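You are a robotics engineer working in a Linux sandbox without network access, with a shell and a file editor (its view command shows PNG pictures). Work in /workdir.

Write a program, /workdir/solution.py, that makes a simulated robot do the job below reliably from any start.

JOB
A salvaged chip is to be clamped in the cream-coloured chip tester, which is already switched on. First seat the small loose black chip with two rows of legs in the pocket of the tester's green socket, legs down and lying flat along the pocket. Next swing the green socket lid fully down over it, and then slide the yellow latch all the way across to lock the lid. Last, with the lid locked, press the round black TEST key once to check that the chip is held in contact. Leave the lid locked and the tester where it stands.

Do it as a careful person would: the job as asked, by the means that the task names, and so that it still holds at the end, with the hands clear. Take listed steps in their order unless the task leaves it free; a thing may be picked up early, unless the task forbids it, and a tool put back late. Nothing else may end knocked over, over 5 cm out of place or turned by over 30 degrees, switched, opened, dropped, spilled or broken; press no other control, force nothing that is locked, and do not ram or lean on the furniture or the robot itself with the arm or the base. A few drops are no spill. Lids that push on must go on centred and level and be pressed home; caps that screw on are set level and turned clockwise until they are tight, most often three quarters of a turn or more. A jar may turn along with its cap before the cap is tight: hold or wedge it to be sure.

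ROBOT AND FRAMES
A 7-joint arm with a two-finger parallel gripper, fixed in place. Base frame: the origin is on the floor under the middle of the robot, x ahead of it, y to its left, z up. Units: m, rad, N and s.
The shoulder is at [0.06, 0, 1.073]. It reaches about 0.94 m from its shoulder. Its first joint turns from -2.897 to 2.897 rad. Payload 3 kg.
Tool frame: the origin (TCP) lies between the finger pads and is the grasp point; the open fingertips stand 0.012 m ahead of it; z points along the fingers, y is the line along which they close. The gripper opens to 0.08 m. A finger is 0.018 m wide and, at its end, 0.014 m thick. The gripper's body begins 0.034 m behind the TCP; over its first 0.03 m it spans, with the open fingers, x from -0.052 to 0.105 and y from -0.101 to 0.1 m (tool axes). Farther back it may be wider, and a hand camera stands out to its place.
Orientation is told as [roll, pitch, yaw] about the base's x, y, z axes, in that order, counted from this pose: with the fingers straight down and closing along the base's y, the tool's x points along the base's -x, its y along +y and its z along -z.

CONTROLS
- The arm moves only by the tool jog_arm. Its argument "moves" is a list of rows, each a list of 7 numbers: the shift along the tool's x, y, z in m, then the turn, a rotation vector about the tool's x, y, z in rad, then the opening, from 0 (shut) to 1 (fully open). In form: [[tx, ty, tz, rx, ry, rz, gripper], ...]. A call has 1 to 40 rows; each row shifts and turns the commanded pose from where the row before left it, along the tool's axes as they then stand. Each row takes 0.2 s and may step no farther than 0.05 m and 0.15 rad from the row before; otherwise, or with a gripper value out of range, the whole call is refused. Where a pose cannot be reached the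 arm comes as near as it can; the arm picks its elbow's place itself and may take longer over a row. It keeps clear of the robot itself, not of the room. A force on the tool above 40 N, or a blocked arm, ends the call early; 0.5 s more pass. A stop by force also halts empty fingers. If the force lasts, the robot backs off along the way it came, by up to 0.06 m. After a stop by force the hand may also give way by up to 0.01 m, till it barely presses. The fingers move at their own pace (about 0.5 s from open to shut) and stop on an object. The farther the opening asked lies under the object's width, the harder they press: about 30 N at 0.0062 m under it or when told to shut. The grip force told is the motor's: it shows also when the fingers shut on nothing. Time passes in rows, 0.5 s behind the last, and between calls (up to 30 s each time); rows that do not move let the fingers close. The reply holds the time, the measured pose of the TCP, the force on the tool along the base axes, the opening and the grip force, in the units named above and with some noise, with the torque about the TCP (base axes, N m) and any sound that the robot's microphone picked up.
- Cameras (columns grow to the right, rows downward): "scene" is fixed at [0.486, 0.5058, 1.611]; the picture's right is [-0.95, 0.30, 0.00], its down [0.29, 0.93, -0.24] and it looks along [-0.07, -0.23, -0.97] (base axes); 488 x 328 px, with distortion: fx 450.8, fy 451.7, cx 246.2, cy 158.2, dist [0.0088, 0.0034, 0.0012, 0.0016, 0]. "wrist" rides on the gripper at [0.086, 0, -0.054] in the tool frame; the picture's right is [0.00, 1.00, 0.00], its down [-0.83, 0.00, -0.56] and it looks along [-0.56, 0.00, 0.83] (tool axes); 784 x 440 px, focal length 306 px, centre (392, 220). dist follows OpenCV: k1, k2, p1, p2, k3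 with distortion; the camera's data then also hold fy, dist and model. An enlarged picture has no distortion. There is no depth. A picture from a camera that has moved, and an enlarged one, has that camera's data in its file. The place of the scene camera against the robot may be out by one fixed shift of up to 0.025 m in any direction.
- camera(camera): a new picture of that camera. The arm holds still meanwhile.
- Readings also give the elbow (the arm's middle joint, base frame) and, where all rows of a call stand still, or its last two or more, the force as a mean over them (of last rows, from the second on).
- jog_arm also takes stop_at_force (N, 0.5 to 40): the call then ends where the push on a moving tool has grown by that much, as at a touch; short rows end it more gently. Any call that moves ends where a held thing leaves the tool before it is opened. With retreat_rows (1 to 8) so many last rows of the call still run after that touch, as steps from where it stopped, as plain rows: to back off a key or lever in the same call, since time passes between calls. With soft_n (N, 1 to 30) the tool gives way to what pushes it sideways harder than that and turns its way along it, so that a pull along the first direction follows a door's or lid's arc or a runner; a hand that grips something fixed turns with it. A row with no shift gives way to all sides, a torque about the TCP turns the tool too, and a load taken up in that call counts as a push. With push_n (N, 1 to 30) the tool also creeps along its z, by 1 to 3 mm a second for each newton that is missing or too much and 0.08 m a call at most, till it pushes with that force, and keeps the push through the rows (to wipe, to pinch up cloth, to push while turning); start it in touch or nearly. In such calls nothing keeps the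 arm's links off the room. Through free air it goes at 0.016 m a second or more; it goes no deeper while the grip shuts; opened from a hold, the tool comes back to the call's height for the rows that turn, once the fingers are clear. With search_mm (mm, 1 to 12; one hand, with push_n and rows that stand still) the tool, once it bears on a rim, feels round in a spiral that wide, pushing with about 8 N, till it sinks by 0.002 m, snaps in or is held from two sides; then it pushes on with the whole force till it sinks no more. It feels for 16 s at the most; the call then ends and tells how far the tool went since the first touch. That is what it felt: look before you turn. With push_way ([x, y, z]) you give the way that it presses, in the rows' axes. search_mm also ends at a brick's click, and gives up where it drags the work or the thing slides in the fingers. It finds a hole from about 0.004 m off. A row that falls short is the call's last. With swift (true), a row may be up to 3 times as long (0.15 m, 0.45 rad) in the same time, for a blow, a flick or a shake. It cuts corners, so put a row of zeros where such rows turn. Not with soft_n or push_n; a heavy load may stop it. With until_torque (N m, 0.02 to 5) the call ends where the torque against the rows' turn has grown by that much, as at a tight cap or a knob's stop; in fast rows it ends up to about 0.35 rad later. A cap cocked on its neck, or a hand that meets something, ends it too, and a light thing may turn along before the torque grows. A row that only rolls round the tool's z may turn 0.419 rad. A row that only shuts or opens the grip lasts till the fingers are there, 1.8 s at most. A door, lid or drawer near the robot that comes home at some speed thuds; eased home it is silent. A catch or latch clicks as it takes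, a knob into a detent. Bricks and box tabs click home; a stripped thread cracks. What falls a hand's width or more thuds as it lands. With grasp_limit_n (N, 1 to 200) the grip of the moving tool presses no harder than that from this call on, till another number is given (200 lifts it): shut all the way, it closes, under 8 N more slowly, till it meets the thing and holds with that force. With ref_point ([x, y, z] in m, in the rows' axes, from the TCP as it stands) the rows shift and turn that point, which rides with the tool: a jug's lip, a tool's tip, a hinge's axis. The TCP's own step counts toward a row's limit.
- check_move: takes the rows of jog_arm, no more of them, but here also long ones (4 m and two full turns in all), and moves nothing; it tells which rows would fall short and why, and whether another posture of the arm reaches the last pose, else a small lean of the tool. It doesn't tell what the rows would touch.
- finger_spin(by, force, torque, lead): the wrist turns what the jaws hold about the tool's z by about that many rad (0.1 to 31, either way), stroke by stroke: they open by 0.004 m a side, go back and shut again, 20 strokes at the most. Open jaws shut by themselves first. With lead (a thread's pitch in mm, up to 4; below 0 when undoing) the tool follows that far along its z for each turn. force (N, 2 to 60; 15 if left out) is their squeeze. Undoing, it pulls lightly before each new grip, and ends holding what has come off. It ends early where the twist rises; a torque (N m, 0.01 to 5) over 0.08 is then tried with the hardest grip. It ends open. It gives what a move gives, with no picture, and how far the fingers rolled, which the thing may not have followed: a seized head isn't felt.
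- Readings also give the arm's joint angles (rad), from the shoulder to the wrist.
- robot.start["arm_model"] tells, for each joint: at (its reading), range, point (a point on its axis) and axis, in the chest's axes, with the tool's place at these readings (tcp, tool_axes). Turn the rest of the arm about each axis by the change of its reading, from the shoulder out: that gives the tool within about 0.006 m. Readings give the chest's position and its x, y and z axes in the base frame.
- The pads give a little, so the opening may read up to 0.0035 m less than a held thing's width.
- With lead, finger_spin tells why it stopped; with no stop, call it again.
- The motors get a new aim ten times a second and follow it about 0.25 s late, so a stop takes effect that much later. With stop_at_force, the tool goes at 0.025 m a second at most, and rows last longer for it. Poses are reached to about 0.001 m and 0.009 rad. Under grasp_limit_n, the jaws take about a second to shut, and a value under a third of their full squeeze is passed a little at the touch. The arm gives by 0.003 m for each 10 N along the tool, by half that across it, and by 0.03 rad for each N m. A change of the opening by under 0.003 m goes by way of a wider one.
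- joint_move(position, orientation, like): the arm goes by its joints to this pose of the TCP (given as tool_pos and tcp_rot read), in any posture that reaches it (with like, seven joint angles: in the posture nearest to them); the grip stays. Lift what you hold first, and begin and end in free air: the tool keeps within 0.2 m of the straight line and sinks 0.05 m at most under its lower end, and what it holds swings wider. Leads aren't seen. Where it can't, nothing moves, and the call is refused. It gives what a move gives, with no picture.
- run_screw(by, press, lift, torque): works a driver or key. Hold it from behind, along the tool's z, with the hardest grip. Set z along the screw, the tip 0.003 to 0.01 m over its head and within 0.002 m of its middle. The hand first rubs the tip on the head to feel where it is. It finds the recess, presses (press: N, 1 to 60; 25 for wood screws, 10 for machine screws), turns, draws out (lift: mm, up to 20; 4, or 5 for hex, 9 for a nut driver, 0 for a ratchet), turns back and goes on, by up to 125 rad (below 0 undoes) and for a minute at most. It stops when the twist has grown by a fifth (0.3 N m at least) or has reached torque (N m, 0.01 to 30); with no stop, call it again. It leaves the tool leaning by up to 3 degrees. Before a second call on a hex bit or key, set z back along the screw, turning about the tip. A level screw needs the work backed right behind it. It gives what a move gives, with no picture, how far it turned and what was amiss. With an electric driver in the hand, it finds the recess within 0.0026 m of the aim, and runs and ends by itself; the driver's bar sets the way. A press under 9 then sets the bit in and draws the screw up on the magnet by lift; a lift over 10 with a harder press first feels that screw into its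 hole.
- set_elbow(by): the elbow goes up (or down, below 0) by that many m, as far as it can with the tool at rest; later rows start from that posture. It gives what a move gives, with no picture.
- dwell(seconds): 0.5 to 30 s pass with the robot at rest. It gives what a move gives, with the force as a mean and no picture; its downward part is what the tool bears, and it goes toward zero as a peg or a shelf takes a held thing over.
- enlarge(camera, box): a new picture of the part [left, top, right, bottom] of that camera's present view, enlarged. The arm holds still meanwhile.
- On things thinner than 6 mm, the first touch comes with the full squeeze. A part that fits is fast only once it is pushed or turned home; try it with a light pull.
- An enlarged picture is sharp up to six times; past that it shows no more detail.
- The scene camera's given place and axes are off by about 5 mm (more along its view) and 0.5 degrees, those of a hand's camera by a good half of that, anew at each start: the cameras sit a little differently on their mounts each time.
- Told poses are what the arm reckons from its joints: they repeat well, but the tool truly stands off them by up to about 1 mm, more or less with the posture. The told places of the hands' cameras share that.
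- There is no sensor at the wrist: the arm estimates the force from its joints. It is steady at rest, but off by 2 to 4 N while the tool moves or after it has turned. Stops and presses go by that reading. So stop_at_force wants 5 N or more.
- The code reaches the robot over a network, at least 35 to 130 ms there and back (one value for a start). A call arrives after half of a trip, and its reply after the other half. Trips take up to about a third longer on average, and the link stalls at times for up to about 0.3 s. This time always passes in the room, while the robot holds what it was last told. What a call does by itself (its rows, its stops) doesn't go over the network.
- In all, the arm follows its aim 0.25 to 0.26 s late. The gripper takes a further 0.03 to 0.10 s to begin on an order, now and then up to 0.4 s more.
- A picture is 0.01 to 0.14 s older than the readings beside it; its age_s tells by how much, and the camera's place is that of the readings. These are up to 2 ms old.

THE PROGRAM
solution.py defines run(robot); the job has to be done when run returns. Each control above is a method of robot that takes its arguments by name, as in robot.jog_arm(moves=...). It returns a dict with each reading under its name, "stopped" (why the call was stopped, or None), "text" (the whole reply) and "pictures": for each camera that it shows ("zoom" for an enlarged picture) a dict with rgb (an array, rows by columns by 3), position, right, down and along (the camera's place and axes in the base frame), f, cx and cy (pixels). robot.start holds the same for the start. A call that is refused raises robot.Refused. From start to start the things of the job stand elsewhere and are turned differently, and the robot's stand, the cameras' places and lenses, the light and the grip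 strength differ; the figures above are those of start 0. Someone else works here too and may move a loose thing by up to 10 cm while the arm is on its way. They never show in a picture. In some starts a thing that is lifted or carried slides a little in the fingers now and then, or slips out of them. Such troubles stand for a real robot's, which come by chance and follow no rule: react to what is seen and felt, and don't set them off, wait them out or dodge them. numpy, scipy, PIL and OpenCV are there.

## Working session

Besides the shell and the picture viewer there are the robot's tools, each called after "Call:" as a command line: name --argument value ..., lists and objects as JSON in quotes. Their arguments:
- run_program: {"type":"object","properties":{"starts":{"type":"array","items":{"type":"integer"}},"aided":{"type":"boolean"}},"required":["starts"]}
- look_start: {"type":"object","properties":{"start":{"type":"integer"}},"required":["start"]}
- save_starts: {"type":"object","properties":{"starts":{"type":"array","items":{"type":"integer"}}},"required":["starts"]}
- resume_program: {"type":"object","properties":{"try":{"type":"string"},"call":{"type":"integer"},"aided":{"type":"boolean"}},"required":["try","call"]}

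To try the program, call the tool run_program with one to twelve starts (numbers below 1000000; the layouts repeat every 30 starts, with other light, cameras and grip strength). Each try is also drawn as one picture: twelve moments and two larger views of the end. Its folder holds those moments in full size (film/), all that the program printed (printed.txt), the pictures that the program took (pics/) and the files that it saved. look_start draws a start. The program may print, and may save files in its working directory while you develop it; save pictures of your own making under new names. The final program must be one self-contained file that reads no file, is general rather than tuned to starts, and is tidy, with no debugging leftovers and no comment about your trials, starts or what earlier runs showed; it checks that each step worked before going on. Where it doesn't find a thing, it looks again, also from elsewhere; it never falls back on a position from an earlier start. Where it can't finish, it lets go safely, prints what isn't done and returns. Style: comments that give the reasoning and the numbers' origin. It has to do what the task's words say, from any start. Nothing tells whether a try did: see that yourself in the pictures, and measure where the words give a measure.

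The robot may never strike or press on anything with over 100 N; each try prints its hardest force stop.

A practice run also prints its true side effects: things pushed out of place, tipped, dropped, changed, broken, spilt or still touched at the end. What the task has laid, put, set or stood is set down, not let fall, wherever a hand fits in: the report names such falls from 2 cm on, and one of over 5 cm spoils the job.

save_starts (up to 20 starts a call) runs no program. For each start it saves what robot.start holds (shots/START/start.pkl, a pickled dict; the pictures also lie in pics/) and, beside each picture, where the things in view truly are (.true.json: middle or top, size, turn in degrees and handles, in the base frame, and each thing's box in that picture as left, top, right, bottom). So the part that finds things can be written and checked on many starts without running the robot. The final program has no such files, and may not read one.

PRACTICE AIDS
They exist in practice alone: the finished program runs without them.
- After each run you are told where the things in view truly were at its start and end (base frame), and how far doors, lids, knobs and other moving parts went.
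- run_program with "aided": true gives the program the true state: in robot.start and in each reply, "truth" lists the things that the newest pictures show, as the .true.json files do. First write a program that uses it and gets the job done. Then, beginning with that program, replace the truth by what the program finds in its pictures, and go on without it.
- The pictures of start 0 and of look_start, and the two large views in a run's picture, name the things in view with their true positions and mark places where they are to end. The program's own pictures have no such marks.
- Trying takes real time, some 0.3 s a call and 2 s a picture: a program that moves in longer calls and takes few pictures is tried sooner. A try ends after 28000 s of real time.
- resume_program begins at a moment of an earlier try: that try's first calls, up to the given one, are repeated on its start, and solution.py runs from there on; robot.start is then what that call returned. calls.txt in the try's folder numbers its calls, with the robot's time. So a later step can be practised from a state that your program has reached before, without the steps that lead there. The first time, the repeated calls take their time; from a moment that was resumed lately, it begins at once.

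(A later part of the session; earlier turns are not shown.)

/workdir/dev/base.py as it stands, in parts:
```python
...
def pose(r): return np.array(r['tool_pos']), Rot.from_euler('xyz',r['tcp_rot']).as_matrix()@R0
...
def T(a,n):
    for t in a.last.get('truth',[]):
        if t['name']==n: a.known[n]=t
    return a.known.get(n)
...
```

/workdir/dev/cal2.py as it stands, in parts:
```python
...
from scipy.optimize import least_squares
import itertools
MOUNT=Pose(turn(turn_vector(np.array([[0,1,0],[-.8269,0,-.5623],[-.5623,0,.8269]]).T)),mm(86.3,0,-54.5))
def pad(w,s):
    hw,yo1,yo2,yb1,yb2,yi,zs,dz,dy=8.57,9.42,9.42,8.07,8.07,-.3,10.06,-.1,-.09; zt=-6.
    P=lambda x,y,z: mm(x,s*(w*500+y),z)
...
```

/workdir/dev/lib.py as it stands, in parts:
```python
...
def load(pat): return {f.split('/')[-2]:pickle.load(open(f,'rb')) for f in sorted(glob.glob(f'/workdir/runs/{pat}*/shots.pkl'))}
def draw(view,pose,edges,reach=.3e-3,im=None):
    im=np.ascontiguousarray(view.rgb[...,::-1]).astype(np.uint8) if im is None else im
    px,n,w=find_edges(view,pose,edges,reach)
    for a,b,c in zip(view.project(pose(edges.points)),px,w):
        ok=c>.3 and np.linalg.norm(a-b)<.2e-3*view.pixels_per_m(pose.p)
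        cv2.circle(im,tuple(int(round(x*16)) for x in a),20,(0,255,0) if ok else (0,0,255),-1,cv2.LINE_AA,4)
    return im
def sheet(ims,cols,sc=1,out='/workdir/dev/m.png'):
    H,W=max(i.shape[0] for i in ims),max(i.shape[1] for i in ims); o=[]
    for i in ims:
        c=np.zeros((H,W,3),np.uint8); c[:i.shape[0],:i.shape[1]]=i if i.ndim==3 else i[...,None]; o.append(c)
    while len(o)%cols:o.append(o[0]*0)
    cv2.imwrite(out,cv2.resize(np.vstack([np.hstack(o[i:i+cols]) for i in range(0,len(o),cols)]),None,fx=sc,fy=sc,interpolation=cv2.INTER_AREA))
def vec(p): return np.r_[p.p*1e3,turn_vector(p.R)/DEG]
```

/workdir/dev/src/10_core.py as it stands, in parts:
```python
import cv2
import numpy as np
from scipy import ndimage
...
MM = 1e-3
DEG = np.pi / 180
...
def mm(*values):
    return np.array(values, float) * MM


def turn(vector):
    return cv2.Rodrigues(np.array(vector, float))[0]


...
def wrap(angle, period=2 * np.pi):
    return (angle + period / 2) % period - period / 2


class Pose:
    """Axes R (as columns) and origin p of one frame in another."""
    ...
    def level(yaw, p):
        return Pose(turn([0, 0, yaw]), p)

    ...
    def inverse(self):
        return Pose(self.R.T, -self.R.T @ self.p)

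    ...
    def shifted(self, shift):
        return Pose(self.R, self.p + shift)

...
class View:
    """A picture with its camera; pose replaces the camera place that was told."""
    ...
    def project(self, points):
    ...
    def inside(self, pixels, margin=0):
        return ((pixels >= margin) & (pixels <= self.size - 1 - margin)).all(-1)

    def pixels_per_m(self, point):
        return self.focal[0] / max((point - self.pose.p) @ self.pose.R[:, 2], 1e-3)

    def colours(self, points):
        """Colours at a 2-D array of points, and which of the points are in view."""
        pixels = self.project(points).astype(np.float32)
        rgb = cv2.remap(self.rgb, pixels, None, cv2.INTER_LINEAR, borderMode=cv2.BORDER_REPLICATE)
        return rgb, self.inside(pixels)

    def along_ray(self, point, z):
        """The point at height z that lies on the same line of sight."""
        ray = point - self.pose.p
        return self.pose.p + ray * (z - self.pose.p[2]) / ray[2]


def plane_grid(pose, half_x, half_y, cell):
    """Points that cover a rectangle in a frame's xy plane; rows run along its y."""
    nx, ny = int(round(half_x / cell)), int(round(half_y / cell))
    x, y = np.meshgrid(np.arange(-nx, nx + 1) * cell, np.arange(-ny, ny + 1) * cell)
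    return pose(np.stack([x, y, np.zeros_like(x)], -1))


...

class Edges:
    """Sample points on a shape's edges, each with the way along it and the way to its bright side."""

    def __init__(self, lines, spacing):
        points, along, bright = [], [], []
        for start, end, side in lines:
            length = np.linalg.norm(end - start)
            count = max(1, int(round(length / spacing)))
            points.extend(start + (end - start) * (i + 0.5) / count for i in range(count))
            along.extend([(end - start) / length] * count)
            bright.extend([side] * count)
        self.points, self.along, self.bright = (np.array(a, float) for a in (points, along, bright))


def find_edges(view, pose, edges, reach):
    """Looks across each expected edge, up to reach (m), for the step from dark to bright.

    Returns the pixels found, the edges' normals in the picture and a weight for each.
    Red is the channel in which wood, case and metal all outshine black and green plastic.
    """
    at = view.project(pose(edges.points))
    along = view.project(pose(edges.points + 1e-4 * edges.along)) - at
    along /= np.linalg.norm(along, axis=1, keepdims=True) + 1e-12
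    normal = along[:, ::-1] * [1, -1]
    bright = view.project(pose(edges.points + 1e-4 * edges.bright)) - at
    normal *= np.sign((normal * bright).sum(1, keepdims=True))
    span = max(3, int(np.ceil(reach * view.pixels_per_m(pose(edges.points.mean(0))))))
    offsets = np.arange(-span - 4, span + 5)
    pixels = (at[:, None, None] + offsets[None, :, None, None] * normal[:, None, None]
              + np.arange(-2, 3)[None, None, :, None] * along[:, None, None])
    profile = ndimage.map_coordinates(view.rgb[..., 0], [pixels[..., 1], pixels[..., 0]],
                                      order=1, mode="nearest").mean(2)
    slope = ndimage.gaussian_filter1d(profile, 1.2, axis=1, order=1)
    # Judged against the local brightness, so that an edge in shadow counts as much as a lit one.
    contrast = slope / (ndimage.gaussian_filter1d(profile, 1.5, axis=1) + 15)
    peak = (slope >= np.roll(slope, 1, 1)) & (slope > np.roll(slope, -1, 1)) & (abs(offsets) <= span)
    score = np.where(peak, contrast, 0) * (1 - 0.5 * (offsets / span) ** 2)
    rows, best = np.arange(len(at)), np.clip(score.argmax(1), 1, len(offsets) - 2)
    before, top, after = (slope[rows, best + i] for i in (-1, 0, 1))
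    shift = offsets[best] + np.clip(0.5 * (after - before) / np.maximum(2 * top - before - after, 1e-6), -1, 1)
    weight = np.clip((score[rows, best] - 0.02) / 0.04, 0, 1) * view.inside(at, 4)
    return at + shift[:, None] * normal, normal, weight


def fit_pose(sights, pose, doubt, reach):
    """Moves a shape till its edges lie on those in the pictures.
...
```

View /workdir/dev/m.png

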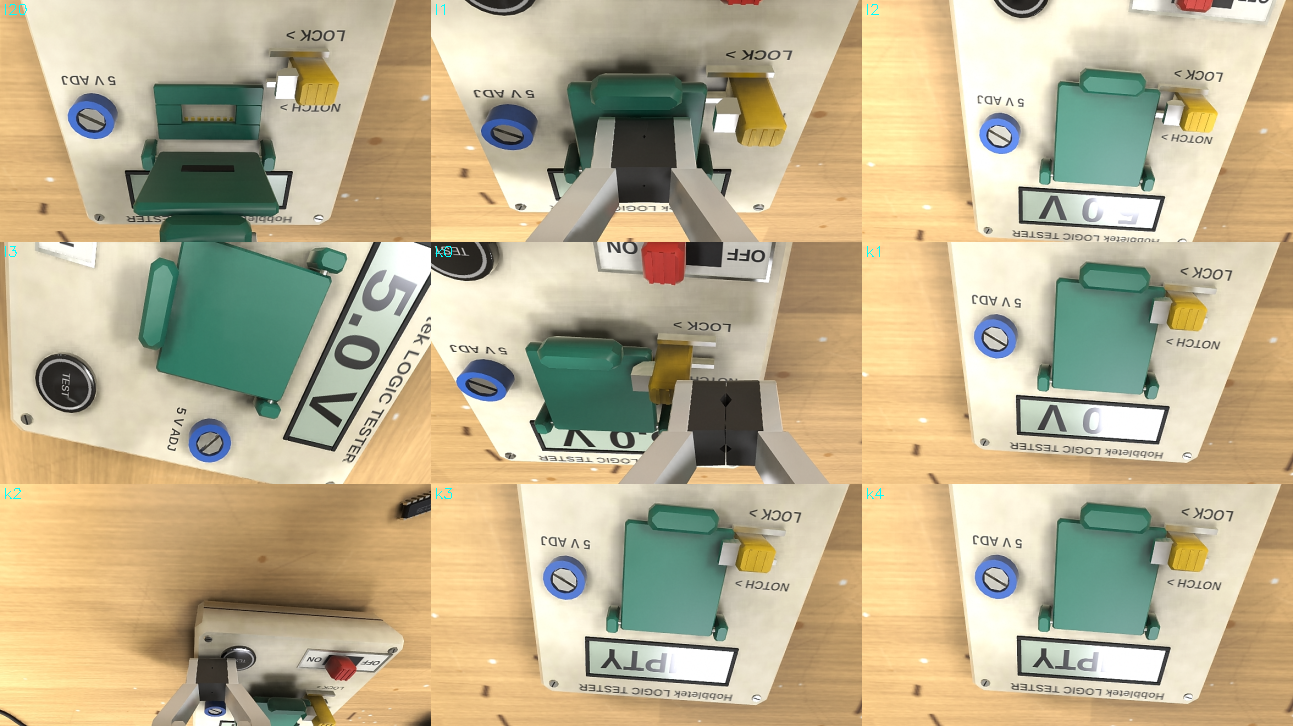

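```bash
cd /workdir && python - <<'E'
s=open('dev/src/10_core.py').read()
i=s.index('class Edges:'); j=s.index('def find_edges')
s=s[:i]+'''class Edges:
    """Sample points on a shape's edges.

    Each has the way along its edge, the way to the edge's bright side, and the mix of red, green
    and blue in which that side is the brighter one.
    """

    def __init__(self, table):
        self.table = np.reshape(table, (-1, 4, 3))
        self.points, self.along, self.bright, self.mix = self.table.transpose(1, 0, 2)

    @staticmethod
    def on_lines(lines, spacing, mix):
        table = []
        for start, end, bright in lines:
            length = np.linalg.norm(end - start)
            count = max(1, int(round(length / spacing)))
            table += [[start + (end - start) * (i + 0.5) / count, (end - start) / length, bright, mix]
                      for i in range(count)]
        return Edges(table)

    def __add__(self, other):
        return Edges(np.concatenate([self.table, other.table]))

    def __getitem__(self, chosen):
        return Edges(self.table[chosen])


'''+s[j:]
s=s.replace('''    Red is the channel in which wood, case and metal all outshine black and green plastic.
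''','')
s=s.replace('''    profile = ndimage.map_coordinates(view.rgb[..., 0], [pixels[..., 1], pixels[..., 0]],
                                      order=1, mode="nearest").mean(2)
    slope = ndimage.gaussian_filter1d(profile, 1.2, axis=1, order=1)
''','''    rgb = np.stack([ndimage.map_coordinates(view.rgb[..., channel], [pixels[..., 1], pixels[..., 0]],
                                            order=1, mode="nearest").mean(2) for channel in range(3)], -1)
    slope = ndimage.gaussian_filter1d((rgb * edges.mix[:, None]).sum(2), 1.2, axis=1, order=1)
''')
s=s.replace("ndimage.gaussian_filter1d(profile, 1.5, axis=1) + 15","ndimage.gaussian_filter1d(rgb.mean(2), 1.5, axis=1) + 15")
s=s.replace("import cv2\n","import itertools\n\nimport cv2\n",1)
open('dev/src/10_core.py','w').write(s)
E
cat > dev/src/20_shapes.py <<'E'
# ---------------------------------------------------------------- the things' shapes
# All sizes were measured in enlarged pictures and are given in mm.

RED = (1.0, 0.0, 0.0)  # wood and case against the black finger pads
NOT_GREEN = (2.0, -1.5, 0.0)  # case against green plastic, even where that has a white gloss
NOT_BLACK = (-0.3, 1.3, 0.0)  # wood, case, metal and green plastic against the chip's body


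def box(x, y, z):
    """The eight corners of a box, from its three ranges in mm."""
    return mm(*itertools.product(x, y, z))


# The chip is a DIP-16. Its frame has the origin between its feet and x along its body.
CHIP_BODY = box((-9.65, 9.65), (-3.23, 3.23), (2.8, 6.45))
CHIP_SHOULDERS = [box((x - 0.76, x + 0.76), (3.23 * side, 4.08 * side), (2.9, 5.0))
                  for side in (-1, 1) for x in 2.54 * np.arange(-3.5, 4)]
CHIP = box((-9.65, 9.65), (-4.08, 4.08), (0, 6.45))
CHIP_MIDDLE = CHIP_BODY.mean(0)

# The tester's frame has the origin on the pocket's floor, which is the top of the case;
# x points to the right and y to the back.
CASE_HEIGHT = 34 * MM
RIM = 3 * MM
CASE = box((-62, 62), (-80, 70), (-34, 0))
SOCKET = box((-20, 20), (-12, 12), (0, 3))
HINGE = box((-27, 27), (11, 23), (0, 13))
OPEN_LID = box((-21, 21), (13, 38), (5, 58))
OPEN_LATCH = box((-42, -20), (-27, -10), (0, 20))
SWITCH = box((-32, -18), (-66, -54), (0, 10))
TRIMMER = box((35, 53), (-8, 10), (0, 7))
KEY_TOP = mm(35, -57, 3)


def depth_within(points, corners, view):
    """How far (m) points seem to lie inside a box's outline in a view; below 0 outside."""
    hull = cv2.convexHull(view.project(corners).astype(np.float32))
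    depth = [cv2.pointPolygonTest(hull, pixel, True) for pixel in view.project(points).tolist()]
    return np.array(depth) / view.pixels_per_m(corners.mean(0))


def outline(corners, rounding, view, pose, spacing, mix):
    """The edges round a dark box with rounded corners, as a view sees it."""
    eye, middle = pose.inverse()(view.pose.p), corners.mean(0)
    core = corners - rounding * np.sign(corners - middle)
    pixels = view.project(pose(core)).astype(np.float32)
    order = cv2.convexHull(pixels, returnPoints=False)[:, 0]
    lines = []
    for i, j in zip(order, np.roll(order, -1)):
        if np.linalg.norm(pixels[i] - pixels[j]) > 0.9 * MM * view.pixels_per_m(pose.p):
            out = np.cross(core[i] - core[j], core[i] - eye)
            out *= np.sign(out @ (core[i] - middle)) / np.linalg.norm(out)
            lines.append((core[i] + rounding * out, core[j] + rounding * out, out))
    return Edges.on_lines(lines, spacing, mix)


def clear_of(edges, boxes, margin, view, pose):
    """Leaves out the edge points that have one of the boxes (base frame) in front or behind."""
    for corners in boxes:
        edges = edges[depth_within(pose(edges.points), corners, view) < -margin]
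    return edges


def chip_edges(view, pose, others=()):
    """The black body against what lies behind it, and the legs' bright shoulders against the body."""
    eye = pose.inverse()(view.pose.p)
    shoulders = [s for s in CHIP_SHOULDERS if np.sign(s[0, 1]) * (eye[1] - s[0, 1]) > 0]
    edges = outline(CHIP_BODY, 0.75 * MM, view, pose, 0.4 * MM, NOT_BLACK)
    edges = clear_of(edges, [pose(s) for s in CHIP_SHOULDERS], 0.2 * MM, view, pose)
    edges = clear_of(edges, others, 0.7 * MM, view, pose)
    for shoulder in shoulders:
        leg = outline(shoulder, 0, view, pose, 0.4 * MM, np.negative(NOT_BLACK))
        edges += leg[depth_within(pose(leg.points), pose(CHIP_BODY), view) > 0.4 * MM]
    return edges


def socket_edges(view, tester, others=()):
    edges = outline(SOCKET, 0.5 * MM, view, tester, 1 * MM, NOT_GREEN)
    return clear_of(edges, [tester(OPEN_LATCH), *others], 0.7 * MM, view, tester)


def pad_edges(side):
    """The edges of one black pad of the wide open gripper, in the tool's frame."""
    def at(x, y, z):
        return mm(x, side * (40 + y), z)

    return Edges.on_lines([(at(7.6, 0.8, 9.96), at(7.6, 8.6, 10.16), (0, 0, 1)),
                           (at(8.27, 9.42, 7), at(8.27, 9.42, -5), (0, side, 0)),
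                           (at(7.5, 8.07, -6), at(-7.5, 8.07, -6), (0, side, 0)),
                           (at(-8.57, 7.3, -6.09), at(-8.57, 0.6, -5.91), (-1, 0, 0)),
                           (at(-8.57, -0.3, -5.3), at(-8.57, -0.3, 0), (0, -side, 0))], 0.8 * MM, RED)


def fingertips(gap):
    """The slim ends of the two fingers, in the tool's frame."""
    inner = gap / MM / 2
    return [box((-9, 9), (side * inner, side * (inner + 14)), (-6, 11)) for side in (-1, 1)]


E
cat > dev/t1.py <<'E'
exec(open('/workdir/dev/lib.py').read())
ims=[]
for n in range(30):
    st=pickle.load(open(f'shots/{n}/start.pkl','rb')); th={t['name']:t for t in json.load(open(f'shots/{n}/pics/000_scene.true.json'))['things']}
    v=View(st['pictures']['scene']); t=th.get('test socket')
    if not t: print(n,'no socket'); continue
    p=Pose.level(t['yaw']*DEG,t['top']); rgb,ok=v.colours(plane_grid(p,.09,.105,1e-3)); ims.append((rgb*ok[...,None])[::-1,:,::-1].astype(np.uint8))
sheet(ims,10,.75)
E
python dev/t1.py
```

```text
(no output)
```

View /workdir/dev/m.png

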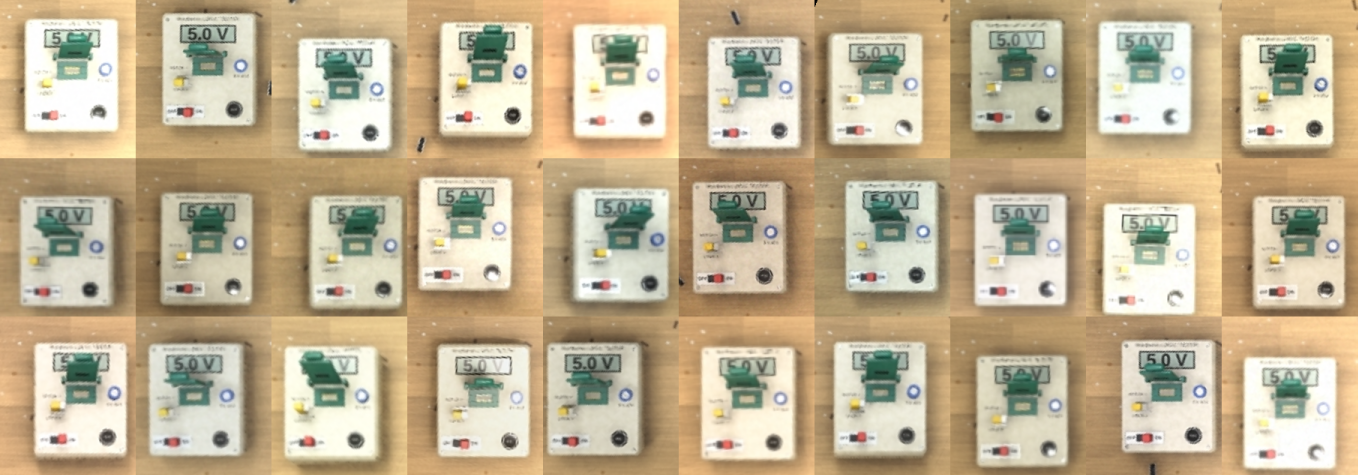

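```bash
cd /workdir && cat > dev/src/30_find.py <<'E'
# ---------------------------------------------------------------- finding things

def shade_and_tints(rgb):
    """Brightness, redness and yellowness on a log scale, where light and colour cast only add constants."""
    r, g, b = np.moveaxis(np.log(rgb + 10), -1, 0)
    return np.stack([(r + g + b) / 3, r - g, g - b], -1).astype(np.float32)


def tester_sketch(yaw, cell):
    """The tester on the bench as seen from above, painted in plain colours."""
    x, y, _ = np.moveaxis(plane_grid(Pose.level(-yaw, (0, 0, 0)), 0.09, 0.09, cell / 2), -1, 0) / MM

    def patch(left, right, front, back):
        return (left <= x) & (x <= right) & (front <= y) & (y <= back)

    sketch = np.full((*x.shape, 3), (190, 150, 100), np.float32)
    for where, colour in [(patch(-61, 61, -79, 69), (210, 205, 185)),  # case
                          (patch(-36, 36, 28, 52), (150, 165, 150)),  # display
                          (patch(-20, 20, -12, 32), (50, 120, 100)),  # socket and lid
                          (patch(-10, 10, -4, 4), (170, 165, 130)),  # pocket
                          (patch(-40, -28, -24, -14), (210, 180, 60)),  # latch
                          (patch(-40, -31, -65, -55), (50, 50, 50)),  # the switch's slot
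                          (patch(-31, -19, -65, -55), (210, 80, 70)),  # switch
                          (np.hypot(x - 44, y - 1) < 9, (110, 140, 210)),  # trimmer
                          (np.hypot(x - 35, y + 57) < 11, (70, 70, 65))]:  # TEST key
        sketch[where] = colour
    return cv2.pyrDown(sketch)


def find_tester(view, around, half, yaws, cell):
    """The best match of the sketch within half (m) of a point, as its correlation and pose."""
    grid = plane_grid(Pose.level(0, around), half + 0.09, half + 0.09, cell)
    seen = cv2.split(shade_and_tints(cv2.GaussianBlur(view.colours(grid)[0], (0, 0), 0.7)))
    matches = []
    for yaw in yaws:
        sketch = cv2.split(shade_and_tints(tester_sketch(yaw, cell)))
        score = np.mean([cv2.matchTemplate(a, b, cv2.TM_CCOEFF_NORMED) for a, b in zip(seen, sketch)], 0)
        border = len(sketch[0]) // 2
        places = grid[border:-border, border:-border]
        score *= view.inside(view.project(places))
        best = np.unravel_index(score.argmax(), score.shape)
        matches.append((score[best], Pose.level(yaw, places[best])))
    return max(matches, key=lambda match: match[0])


def dark_bars(view, around, half, cell, count):
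    """The places within half (m) of a point that look most like the chip's body, as chip poses.

    A place scores by how much darker it is than the least bright of its four sides, so cables
    and the edges of large dark things, which go on past the ends, score nothing.
    """
    grid = plane_grid(Pose.level(0, around + CHIP_MIDDLE), half + 0.015, half + 0.015, cell)
    rgb, in_view = view.colours(grid)
    shade = np.log(rgb[..., :2].mean(-1) + 10)
    yaws = np.arange(0, 180, 7.5) * DEG
    scores = []
    for yaw in yaws:
        x, y, _ = np.moveaxis(plane_grid(Pose.level(-yaw, (0, 0, 0)), 0.016, 0.016, cell), -1, 0) / MM
        parts = [(abs(x) < 9.3) & (abs(y) < 2.8)]
        parts += [(abs(x - 12.2 * side) < 2.2) & (abs(y) < 2.8) for side in (-1, 1)]
        parts += [(abs(x) < 9.3) & (abs(y - 5.8 * side) < 2.2) for side in (-1, 1)]
        body, *sides = [cv2.filter2D(shade, -1, part / part.sum()) for part in parts]
        scores.append(np.min(sides, 0) - body)
    score = np.max(scores, 0) * in_view * (abs(grid - around)[..., :2].max(-1) <= half)
    peaks = np.argwhere((score == ndimage.maximum_filter(score, int(0.02 / cell))) & (score > 0.15))
    peaks = sorted(map(tuple, peaks), key=lambda peak: -score[peak])[:count]
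    return [Pose.level(yaws[np.argmax([s[peak] for s in scores])], grid[peak] - CHIP_MIDDLE) for peak in peaks]


def fit_shape(shape, views, pose, doubt, reach, others=()):
    """Fits a shape twice, since which of its edges show depends on where it is."""
    for reach in (reach, 0.6 * MM):
        pose, share = fit_pose([(view, shape(view, pose, others)) for view in views], pose, doubt, reach)
    return pose, share


E
cat > dev/t2.py <<'E'
exec(open('/workdir/dev/lib.py').read())
ims=[]
for n in range(30):
    st=pickle.load(open(f'shots/{n}/start.pkl','rb')); th={t['name']:t for t in json.load(open(f'shots/{n}/pics/000_scene.true.json'))['things']}
    v=View(st['pictures']['scene']); t=th.get('test socket'); c=th['logic chip']
    t0=time.process_time()
    mid=v.along_ray(v.pose([0,0,1]),.774)
    s,p=find_tester(v,mid,.6,np.arange(0,360,7.5)*DEG,4e-3); t1=time.process_time()
    # second best elsewhere
    v2=View(st['pictures']['scene']); h=cv2.convexHull(v.project(p(CASE)).astype(np.int32)); cv2.fillConvexPoly(v2.rgb,h,(220,220,220))
    s2,_=find_tester(v2,mid,.6,np.arange(0,360,7.5)*DEG,4e-3); t2=time.process_time()
    off=p.p-t['top']
    C=dark_bars(v,p.p-[0,0,.034],.5,1.5e-3,12); t3=time.process_time()
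    d=[np.linalg.norm((q.p-off-c['centre'])[:2]) for q in C]; k=int(np.argmin(d))
    print(n,round(s,2),round(s2,2),off[:2]*1e3,round(wrap(p.yaw-t['yaw']*DEG)/DEG),'chip rank',k,len(C),round(d[k]*1e3,1),round(wrap(C[k].yaw-c['yaw']*DEG,np.pi)/DEG),'rel',(p.inverse()(C[k].p)[:2]*1e3).round(),'T',round(t1-t0,1),round(t3-t2,1))
    ims+=[v.colours(plane_grid(q.shifted(CHIP_MIDDLE),.025,.02,1e-3))[0][...,::-1].astype(np.uint8) for q in (C+C[-1:]*8)[:8]]
sheet(ims,24,1)
E
python dev/t2.py
```

```text
Traceback (most recent call last):
  File "/workdir/dev/t2.py", line 8, in <module>
    s,p=find_tester(v,mid,.6,np.arange(0,360,7.5)*DEG,4e-3); t1=time.process_time()
        ~~~~~~~~~~~^^^^^^^^^^^^^^^^^^^^^^^^^^^^^^^^^^^^^^^^
  File "/workdir/dev/src/30_find.py", line 40, in find_tester
    score *= view.inside(view.project(places))
ValueError: operands could not be broadcast together with shapes (300,300) (299,299) (300,300) 
```

View /workdir/dev/m.png

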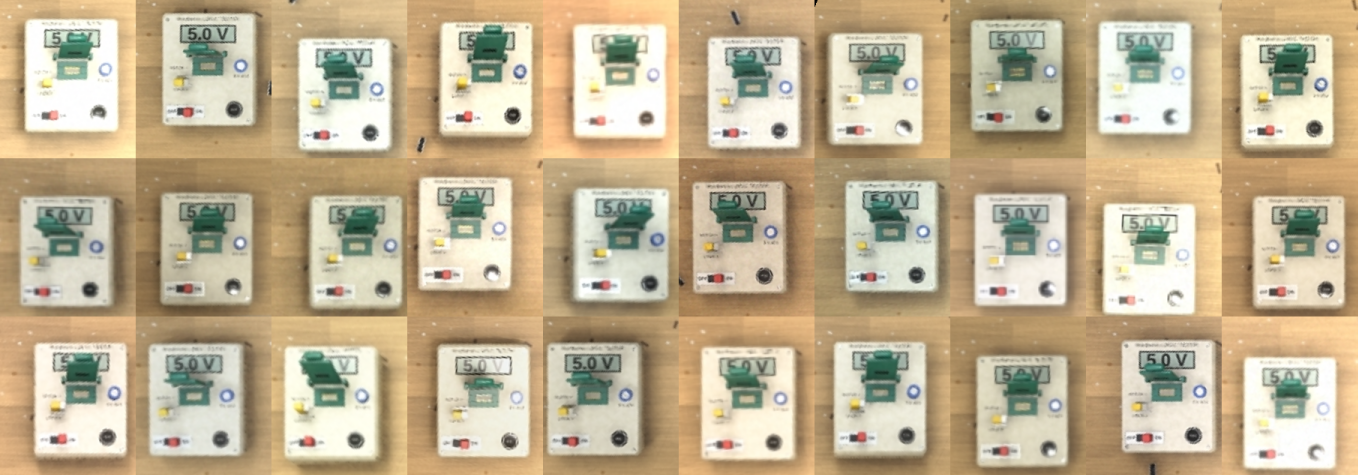

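```bash
cd /workdir && python - <<'E'
s=open('dev/src/30_find.py').read()
s=s.replace('''    x, y, _ = np.moveaxis(plane_grid(Pose.level(-yaw, (0, 0, 0)), 0.09, 0.09, cell / 2), -1, 0) / MM
''','''    half = round(0.09 / cell) * cell
    x, y, _ = np.moveaxis(plane_grid(Pose.level(-yaw, (0, 0, 0)), half, half, cell / 2), -1, 0) / MM
''')
open('dev/src/30_find.py','w').write(s)
E
python dev/t2.py
```

```text
0 0.84 0.6 [13.73 -7.94] 0 chip rank 0 12 3.5 1 rel [ -74. -143.] T 0.8 1.7
1 0.88 0.63 [18.66 -3.66] 0 chip rank 0 12 3.4 8 rel [ 84. -34.] T 0.6 1.6
2 0.89 0.64 [-14.6   -4.57] 0 chip rank 1 12 2.1 -4 rel [-72. 133.] T 0.6 1.5
3 0.83 0.6 [ 10.79 -16.13] 0 chip rank 1 12 2.2 2 rel [-87. -87.] T 0.5 1.5
4 0.81 0.59 [12.98  7.69] 0 chip rank 8 12 3.2 -16 rel [-192.  182.] T 0.5 1.5
5 0.89 0.63 [-13.36  -9.47] 0 chip rank 0 12 1.5 -7 rel [-31. 102.] T 0.5 1.4
6 0.83 0.62 [-6.61  7.82] 0 chip rank 0 12 2.2 -5 rel [-108. -129.] T 0.5 1.4
7 0.9 0.64 [7.47 1.83] 0 chip rank 0 12 2.5 2 rel [-129.   95.] T 0.5 1.4
8 0.89 0.65 [ 6.23 10.88] 0 chip rank 1 12 2.5 -13 rel [-327.  -62.] T 0.5 1.5
9 0.86 0.62 [-7.3  3.8] 0 chip rank 0 12 3.5 2 rel [-117.  -13.] T 0.5 1.7
10 0.87 0.61 [-7.02 13.12] 0 chip rank 1 12 2.9 -8 rel [-214.   81.] T 0.6 1.7
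11 0.88 0.64 [-7.3  -3.48] 0 chip rank 1 12 1.4 -10 rel [-141.   48.] T 0.6 1.5
12 0.87 0.61 [-11.73 -22.5 ] 0 chip rank 1 12 2.9 7 rel [-326.   -1.] T 0.6 1.5
13 0.85 0.63 [10.98 10.84] 0 chip rank 1 12 2.5 2 rel [-27. 116.] T 0.5 1.4
14 0.84 0.6 [  8.85 -14.75] 0 chip rank 3 12 2.0 -4 rel [-210.  121.] T 0.5 1.4
15 0.89 0.63 [ 6.26 12.96] 0 chip rank 0 12 2.9 3 rel [-89. -62.] T 0.5 1.3
16 0.89 0.63 [ -0.39 -12.26] 0 chip rank 0 12 6.7 -1 rel [-382.    8.] T 0.4 1.4
17 0.89 0.65 [-11.06   5.  ] 0 chip rank 2 12 1.1 10 rel [-141.  160.] T 0.5 1.4
18 0.85 0.63 [-24.1    6.03] 0 chip rank 1 12 2.1 -10 rel [-186.   80.] T 0.6 1.5
19 0.88 0.64 [-10.43 -14.57] 0 chip rank 1 12 3.5 9 rel [-151.   19.] T 0.5 1.5
20 0.87 0.61 [  2.56 -19.41] 0 chip rank 1 12 3.6 8 rel [-381.  -45.] T 0.6 1.5
21 0.86 0.61 [-0.23 12.98] 0 chip rank 1 12 0.7 8 rel [-128.  196.] T 0.5 1.4
22 0.82 0.56 [-1.9  15.28] 0 chip rank 0 12 4.3 -6 rel [ -21. -142.] T 0.4 1.3
23 0.84 0.63 [ -1.49 -10.85] 0 chip rank 0 12 1.0 3 rel [-267.   15.] T 0.4 1.2
24 0.89 0.62 [-0.13 23.05] 0 chip rank 0 12 1.1 3 rel [-48. 148.] T 0.4 1.3
25 0.88 0.63 [-3.19 -2.36] 0 chip rank 1 12 5.6 1 rel [-364.   15.] T 0.4 1.2
26 0.86 0.62 [6.65 0.86] 0 chip rank 0 12 5.0 0 rel [-111.   12.] T 0.4 1.2
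27 0.88 0.65 [-13.62   7.08] 0 chip rank 1 12 3.0 -4 rel [-127.   93.] T 0.4 1.3
28 0.89 0.63 [  4.35 -18.98] 0 chip rank 0 12 1.4 0 rel [ -30. -108.] T 0.4 1.2
29 0.87 0.63 [-18.87  -1.78] 0 chip rank 0 12 1.1 6 rel [-216.   -1.] T 0.4 1.3
```

View /workdir/dev/m.png

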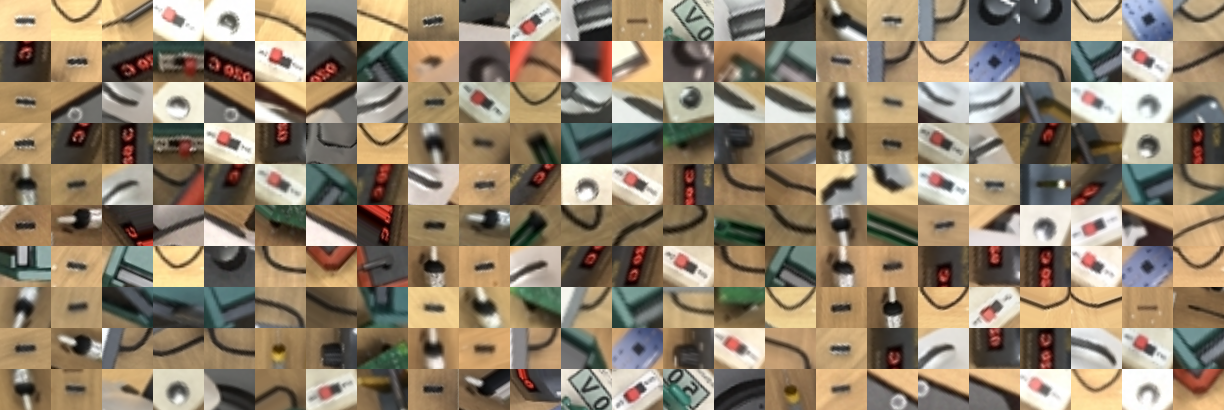

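```bash
cd /workdir && python - <<'E'
s=open('dev/src/30_find.py').read()
i=s.index("    peaks = np.argwhere("); j=s.index("def fit_shape")
s=s[:i]+'''    peaks = np.argwhere((score == ndimage.maximum_filter(score, int(0.02 / cell))) & (score > 0.15))
    peaks = sorted(map(tuple, peaks), key=lambda peak: -score[peak] * plainness(view, grid[peak]) ** 5)
    return [Pose.level(yaws[np.argmax([s[peak] for s in scores])], grid[peak] - CHIP_MIDDLE)
            for peak in peaks[:count]]


'''+s[j:]
s=s.replace('''def dark_bars(''','''def ring_colours(view, middle, radius):
    angles = np.arange(0, 360, 4) * DEG
    ring = middle + radius * np.stack([np.cos(angles), np.sin(angles), 0 * angles], -1)
    return shade_and_tints(view.colours(ring[None])[0][0])


def plainness(view, middle):
    """The share of a ring round a place that has one colour: a loose chip lies by itself."""
    colours = ring_colours(view, middle, 17 * MM)
    return np.mean((abs(colours - np.median(colours, 0)) < (0.25, 0.08, 0.12)).all(1))


def bare_wood(view, middle, radius):
    """A mask of the pixels that show the bench, whose colour is taken from a ring on it."""
    off = shade_and_tints(cv2.GaussianBlur(view.rgb, (0, 0), 1)) - np.median(ring_colours(view, middle, radius), 0)
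    # Shadows and highlights change the shade much and the tints little.
    wood = ((off > (-1.0, -0.11, -0.15)) & (off < (0.7, 0.10, 0.17))).all(-1).astype(np.uint8)
    # Specks, burn marks and leads are too thin to be in the hand's way.
    return cv2.morphologyEx(cv2.medianBlur(wood, 5), cv2.MORPH_CLOSE, np.ones((7, 7)))


def dark_bars(''')
open('dev/src/30_find.py','w').write(s)
E
cat > dev/t2.py <<'E'
exec(open('/workdir/dev/lib.py').read())
ims=[];R=[]
for n in range(30):
    st=pickle.load(open(f'shots/{n}/start.pkl','rb')); th={t['name']:t for t in json.load(open(f'shots/{n}/pics/000_scene.true.json'))['things']}
    v=View(st['pictures']['scene']); t=th.get('test socket'); c=th['logic chip']
    s,p=find_tester(v,v.along_ray(v.pose([0,0,1]),.774),.6,np.arange(0,360,7.5)*DEG,4e-3)
    off=p.p-t['top']
    C=dark_bars(v,p.p-[0,0,.034],.5,1.5e-3,12)
    d=[np.linalg.norm((q.p-off-c['centre'])[:2]) for q in C]; R.append(int(np.argmin(d)))
    if n in(0,4,8,14,18,22): m=bare_wood(v,p.p-[0,0,.034],.13); ims.append((v.rgb[...,::-1]*np.where(m[...,None],[1,1,1],[1,.4,.4])).astype(np.uint8))
print(R)
for k,S in list(load('007').items())[:6]:
    pic=S['w0'];v=View(pic);c=[t for t in pic['truth'] if t['name']=='logic chip'][0]
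    m=bare_wood(v,np.array(c['centre']),.05); ims.append(cv2.resize((v.rgb[...,::-1]*np.where(m[...,None],[1,1,1],[1,.4,.4])).astype(np.uint8),(488,274)))
sheet(ims,4,.7)
E
python dev/t2.py
```

```text
[0, 2, 0, 0, 1, 0, 0, 0, 0, 0, 0, 0, 0, 0, 0, 0, 0, 0, 0, 0, 0, 0, 0, 0, 0, 0, 0, 0, 0, 0]
```

View /workdir/dev/m.png

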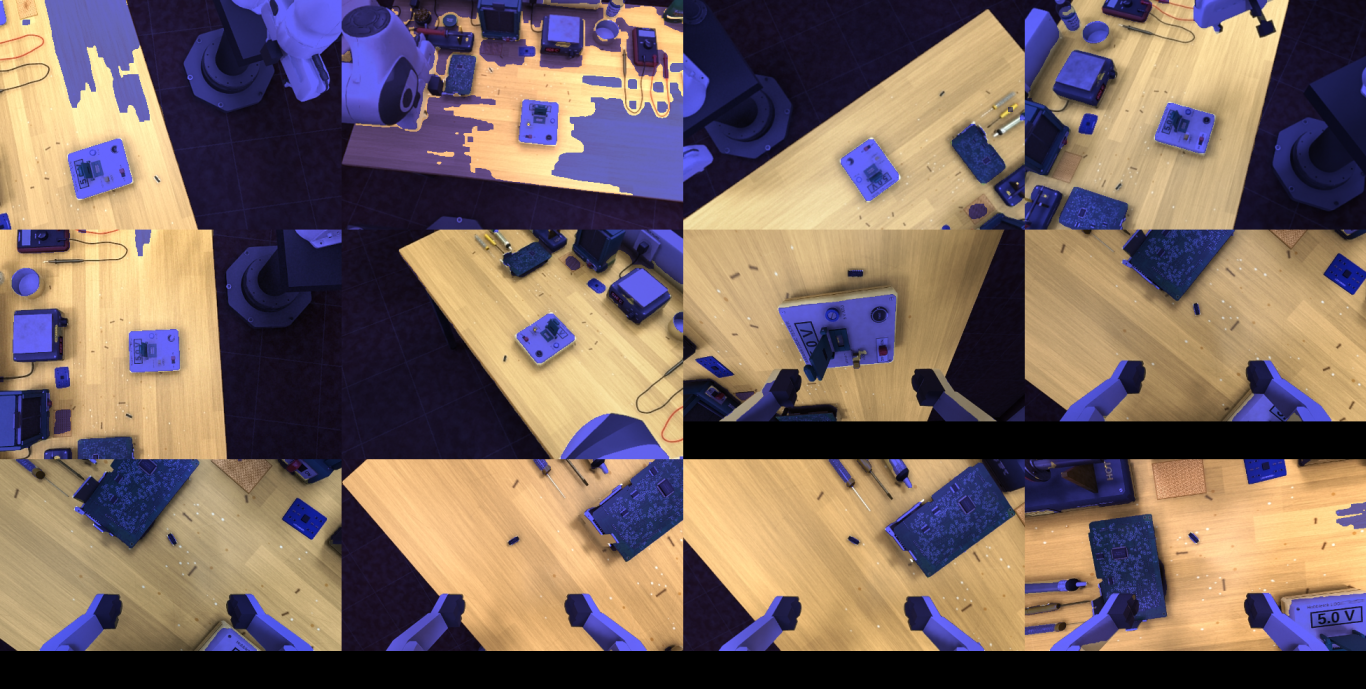

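```bash
cd /workdir && cat >> dev/src/30_find.py <<'E'
def locate_camera(views):
    """The hand camera's true place on the tool, from its views of the two open finger pads.

    The views come with the nominal place. The true one is off by some millimetres, which is
    many times the chip's play in the pocket.
    """
    sights = [(view, pad_edges(side)) for view, side in zip(views, (-1, 1))]
    guesses = [np.zeros(3)] + [7 * MM * sign * axis for axis in CAMERA.R.T for sign in (-1, 1)]
    fits = [fit_pose(sights, Pose.level(0, guess), [6 * MM] * 3 + [0.3 * DEG] * 3, 5 * MM) for guess in guesses]
    pads, share = max(fits, key=lambda fit: fit[1])
    return pads.inverse() @ CAMERA, share


E
python - <<'E'
s=open('/workdir/dev/src/20_shapes.py').read()
s=s.replace('''KEY_TOP = mm(35, -57, 3)
''','''KEY_TOP = mm(35, -57, 3)

# The hand camera's nominal axes (right, down, along) and place in the tool's frame.
CAMERA = Pose(turn([0, -34.215 * DEG, 0]) @ turn([0, 0, 90 * DEG]), mm(86.3, 0, -54.5))
''')
open('/workdir/dev/src/20_shapes.py','w').write(s)
E
cat > dev/old.py <<'E'
exec(open('/workdir/dev/lib.py').read())
S5=load('005')['005_start0'];S6=load('006')['006_start0'];S7=load('007');S8=load('008')['008_start0']
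def V(pic,X):
    v=View(pic); v.tool=Pose(v.pose.R@CAMERA.R.T,pic['last']['tool_pos']); v.pose=v.tool@X; return v
XS={k:locate_camera([View(S[n],CAMERA) for n in('fl','fr')]) for k,S in S7.items()};X={k:v[0] for k,v in XS.items()}
X0=locate_camera([View(S5[n],CAMERA) for n in('fl1','fr1')])[0]
def tr(pic,n): return [t for t in pic['truth']+pic['last']['truth'] if t['name']==n][0]
E
cat > dev/t3.py <<'E'
exec(open('/workdir/dev/old.py').read())
print(CAMERA.R.T.round(4).tolist())
ims=[]
for k,S in S7.items():
    print(k,vec(CAMERA.inverse()@X[k]),round(XS[k][1],2))
    t=tr(S['t0'],'test socket');T=Pose.level(t['yaw']*DEG,t['top'])
    s,p=find_tester(V(S['over'],X[k]),T.p+[.01,.01,0],.04,T.yaw+np.arange(-9,10,1.5)*DEG,1.5e-3);o=f' tester {s:.2f} {vec(T.inverse()@p)}'
    for n in('t0','t1'):
        v=V(S[n],X[k]);p,sh=fit_shape(socket_edges,[v],p,[4e-3]*3+[.003,.003,.05],4e-3);o+=f' {vec(T.inverse()@p)} {sh:.2f}'
    print(o)
    c=tr(S['c1'],'logic chip');C=Pose.level(c['yaw']*DEG,np.array(c['centre'])-[0,0,.003]);o=''
    for n in('sc','c0','c1'):
        v=V(S[n],X[k]) if n!='sc' else View(S[n]);c=tr(S[n],'logic chip');C=Pose.level(c['yaw']*DEG,np.array(c['centre'])-[0,0,.003])
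        B=dark_bars(v,C.p+[.004,.003,0],.025,.5e-3,3);F=[fit_shape(chip_edges,[v],b,[2e-3,2e-3,1e-3,.003,.003,.15],1.2e-3) for b in B]
        d=vec(C.inverse()@F[0][0]);o+=f' {n} {vec(B[0].inverse()@F[0][0])[[0,1,5]]} {d[:3]} {np.array([f[1] for f in F])}'
        if n=='sc' and len(ims)<3:ims.append(cv2.resize(draw(v,F[0][0],chip_edges(v,F[0][0])),None,fx=1.3,fy=1.3))
    print(o)
C=Pose.level(-68*DEG,[.505,.471,.74]);T=Pose.level(-90*DEG,[.645,.4,.774])
for n in('c0','c1','c2','c3'):
    v=V(S6[n],X0);C,sh=fit_shape(chip_edges,[v],C,[2e-3,2e-3,1e-3,.003,.003,.15],1.2e-3,[v.tool(b) for b in fingertips(S6[n]['last']['width'])]);print(n,vec(C),sh)
H=v.tool.inverse()@C
for n in('c4','c5','p0','p1','p2'):
    v=V(S6[n],X0);f=[v.tool(b) for b in fingertips(S6[n]['last']['width'])];C,sh=fit_shape(chip_edges,[v],v.tool@H,[2e-3]*3+[.1,.05,.05],1.2e-3,f);print(n,vec((v.tool@H).inverse()@C),round(sh,2));H=v.tool.inverse()@C
    im=draw(v,C,chip_edges(v,C,f))
    if n[0]=='p':
        f=f+[C(CHIP)];T,sh=fit_shape(socket_edges,[v],T,[2e-3]*3+[.003,.003,.02],2e-3,f);print('   socket',vec(T),round(sh,2),'rel',vec(T.inverse()@C));draw(v,T,socket_edges(v,T,f),im=im)
    ims.append(im)
sheet(ims[2:],2,.85)
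E
python dev/t3.py
```

```text
[[0.0, 1.0, 0.0], [-0.8269, 0.0, -0.5623], [-0.5623, 0.0, 0.8269]]
007_start1 [-2.02  0.18  9.77 -0.06  0.1   0.05] 0.94
 tester 0.78 [0.5 1.  0.  0.  0.  0. ] [ 0.59  1.81 -1.96 -0.02  0.06 -0.25] 0.83 [ 0.57  0.93  0.12 -0.27  0.12 -0.24] 0.96
 sc [-0.24 -0.22 -1.02] [-17.48   3.92  -0.06] [0.65] c0 [-0.12  0.29 -0.81] [-0.05 -0.21  1.16] [0.99 0.  ] c1 [ 0.35  0.06 -0.74] [-0.22  0.49  0.54] [0.92 0.03]
007_start10 [ 0.08  3.37 -0.1   0.08 -0.1   0.08] 1.0
 tester 0.80 [-1.41  2.12  0.    0.    0.    0.  ] [ 0.18  2.1  -1.49 -0.02  0.03 -0.02] 0.83 [-0.35  1.26  0.26 -0.09  0.07  0.06] 0.95
 sc [0.49 0.09 0.11] [  7.95 -11.87   0.03] [0.84 0.19] c0 [ 0.25 -0.46  0.21] [0.74 0.32 1.61] [1.] c1 [ 0.66 -0.48  0.2 ] [0.34 0.34 1.34] [1.  0.2]
007_start14 [-2.5   1.37  4.14 -0.06 -0.12  0.07] 1.0
 tester 0.80 [-1.06  2.47  0.    0.    0.    0.  ] [ 0.17  1.98 -1.3  -0.   -0.05  0.03] 0.83 [-0.23  1.27  0.59 -0.02 -0.02 -0.05] 0.98
 sc [0.66 0.11 2.09] [-15.46  -0.82   0.01] [0.22 0.05] c0 [ 0.47 -0.63 -4.02] [-0.17  0.3   1.82] [1.] c1 [ 0.12 -0.75  3.54] [0.06 0.36 1.48] [1.]
007_start20 [-1.84  0.11 -1.04  0.   -0.09  0.08] 1.0
 tester 0.82 [-1.  1.  0.  0.  0.  0.] [ 0.09  1.35 -1.66 -0.01 -0.02 -0.14] 0.83 [-0.02  0.79  0.03 -0.23  0.02 -0.17] 0.95
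 sc [-0.72 -0.87  7.39] [-3.19 16.06  0.48] [0.92] c0 [-0.34 -0.38 -0.3 ] [0.58 0.25 1.57] [1.] c1 [-0.23  0.25 -0.26] [0.26 0.32 0.96] [0.84]
007_start25 [ 1.05 -0.58  2.47 -0.02 -0.07 -0.02] 1.0
 tester 0.82 [-1.   2.5  0.   0.   0.   0. ] [-0.24  2.09 -0.87 -0.01 -0.   -0.23] 0.84 [-0.56  1.27  0.74 -0.22  0.05 -0.23] 0.95
 sc [ 0.76 -0.08 -0.78] [-5.23 -2.97  0.08] [0.79] c0 [-0.2  -0.35 -0.85] [ 0.47 -0.3   1.76] [1.] c1 [ 0.58 -0.26 -1.6 ] [ 0.34 -0.12  1.6 ] [1.]
007_start4 [ 3.27  2.01  5.44 -0.26  0.01  0.24] 1.0
 tester 0.78 [-0.5  1.   0.   0.   0.   0. ] [ 0.52  0.89 -1.56 -0.02 -0.    0.08] 0.83 [ 0.1   0.77 -0.26 -0.28  0.08  0.07] 0.94
 sc [ 0.64  0.33 -7.45] [ 3.55 12.21  0.45] [0.92 0.07] c0 [ 0.25 -0.5   0.25] [0.15 0.19 1.46] [1. 0.] c1 [0.74 0.37 0.21] [0.26 0.12 0.97] [1.]
007_start5 [ 2.05  2.3  -4.91  0.01 -0.05  0.31] 1.0
 tester 0.81 [-1.  1.  0.  0.  0.  0.] [ 0.14  1.9  -1.35 -0.02  0.04 -0.01] 0.84 [-0.23  1.14  0.77 -0.12  0.14  0.12] 1.00
 sc [ 1.03 -0.01 -0.36] [15.78  2.91 -0.22] [0.96] c0 [ 0.56 -0.29  0.21] [-0.1  0.1  2.1] [1.] c1 [0.8  0.03 0.4 ] [-0.15  0.24  1.54] [1.]
007_start7 [-0.83  1.84  0.34 -0.05 -0.08 -0.21] 0.97
 tester 0.81 [0.5 1.  0.  0.  0.  0. ] [ 0.73  2.06 -1.74 -0.01 -0.   -0.26] 0.83 [ 0.51  1.5   0.92 -0.36  0.04 -0.37] 0.93
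 sc [ 0.03 -0.13 -2.36] [-4.26 -6.89  0.41] [0.92 0.43] c0 [-0.35 -0.73  5.59] [-0.42 -0.69  2.02] [0.86 0.1 ] c1 [-0.2  -0.14  7.27] [-1.95 -0.12 -0.85] [0.3  0.11]
c0 [504.88 471.   740.07   0.01  -0.01 -68.41] 1.0
c1 [504.38 469.67 739.68  -0.02   0.   -68.89] 0.9272727272727272
c2 [504.55 469.84 739.86   0.08  -0.07 -68.88] 1.0
c3 [504.64 469.61 739.44   0.18  -0.15 -68.92] 1.0
c4 [ 1.28  0.62 -0.38  0.72 -0.26 -0.29] 0.85
c5 [ 0.    0.08 -0.04  0.08 -0.04 -0.03] 0.85
p0 [ 0.    0.25 -0.07  4.03 -0.04  0.03] 0.75
   socket [645.39 398.9  772.95  -0.16   0.19 -90.31] 1.0 rel [ 0.97 -0.14 35.22  5.26 -0.34 -0.75]
p1 [ 0.01 -0.05 -0.    0.39 -0.1  -0.12] 0.8
   socket [645.31 398.97 772.95  -0.13   0.22 -90.57] 0.98 rel [ 1.86 -0.17  4.31  5.71 -0.47 -0.55]
p2 [-0.2  -0.02  0.63 -0.19  4.05 -1.74] 0.83
   socket [645.46 398.89 772.78  -0.12   0.24 -90.59] 0.98 rel [ 1.35 -0.26  1.9   5.67  3.77 -2.11]
```

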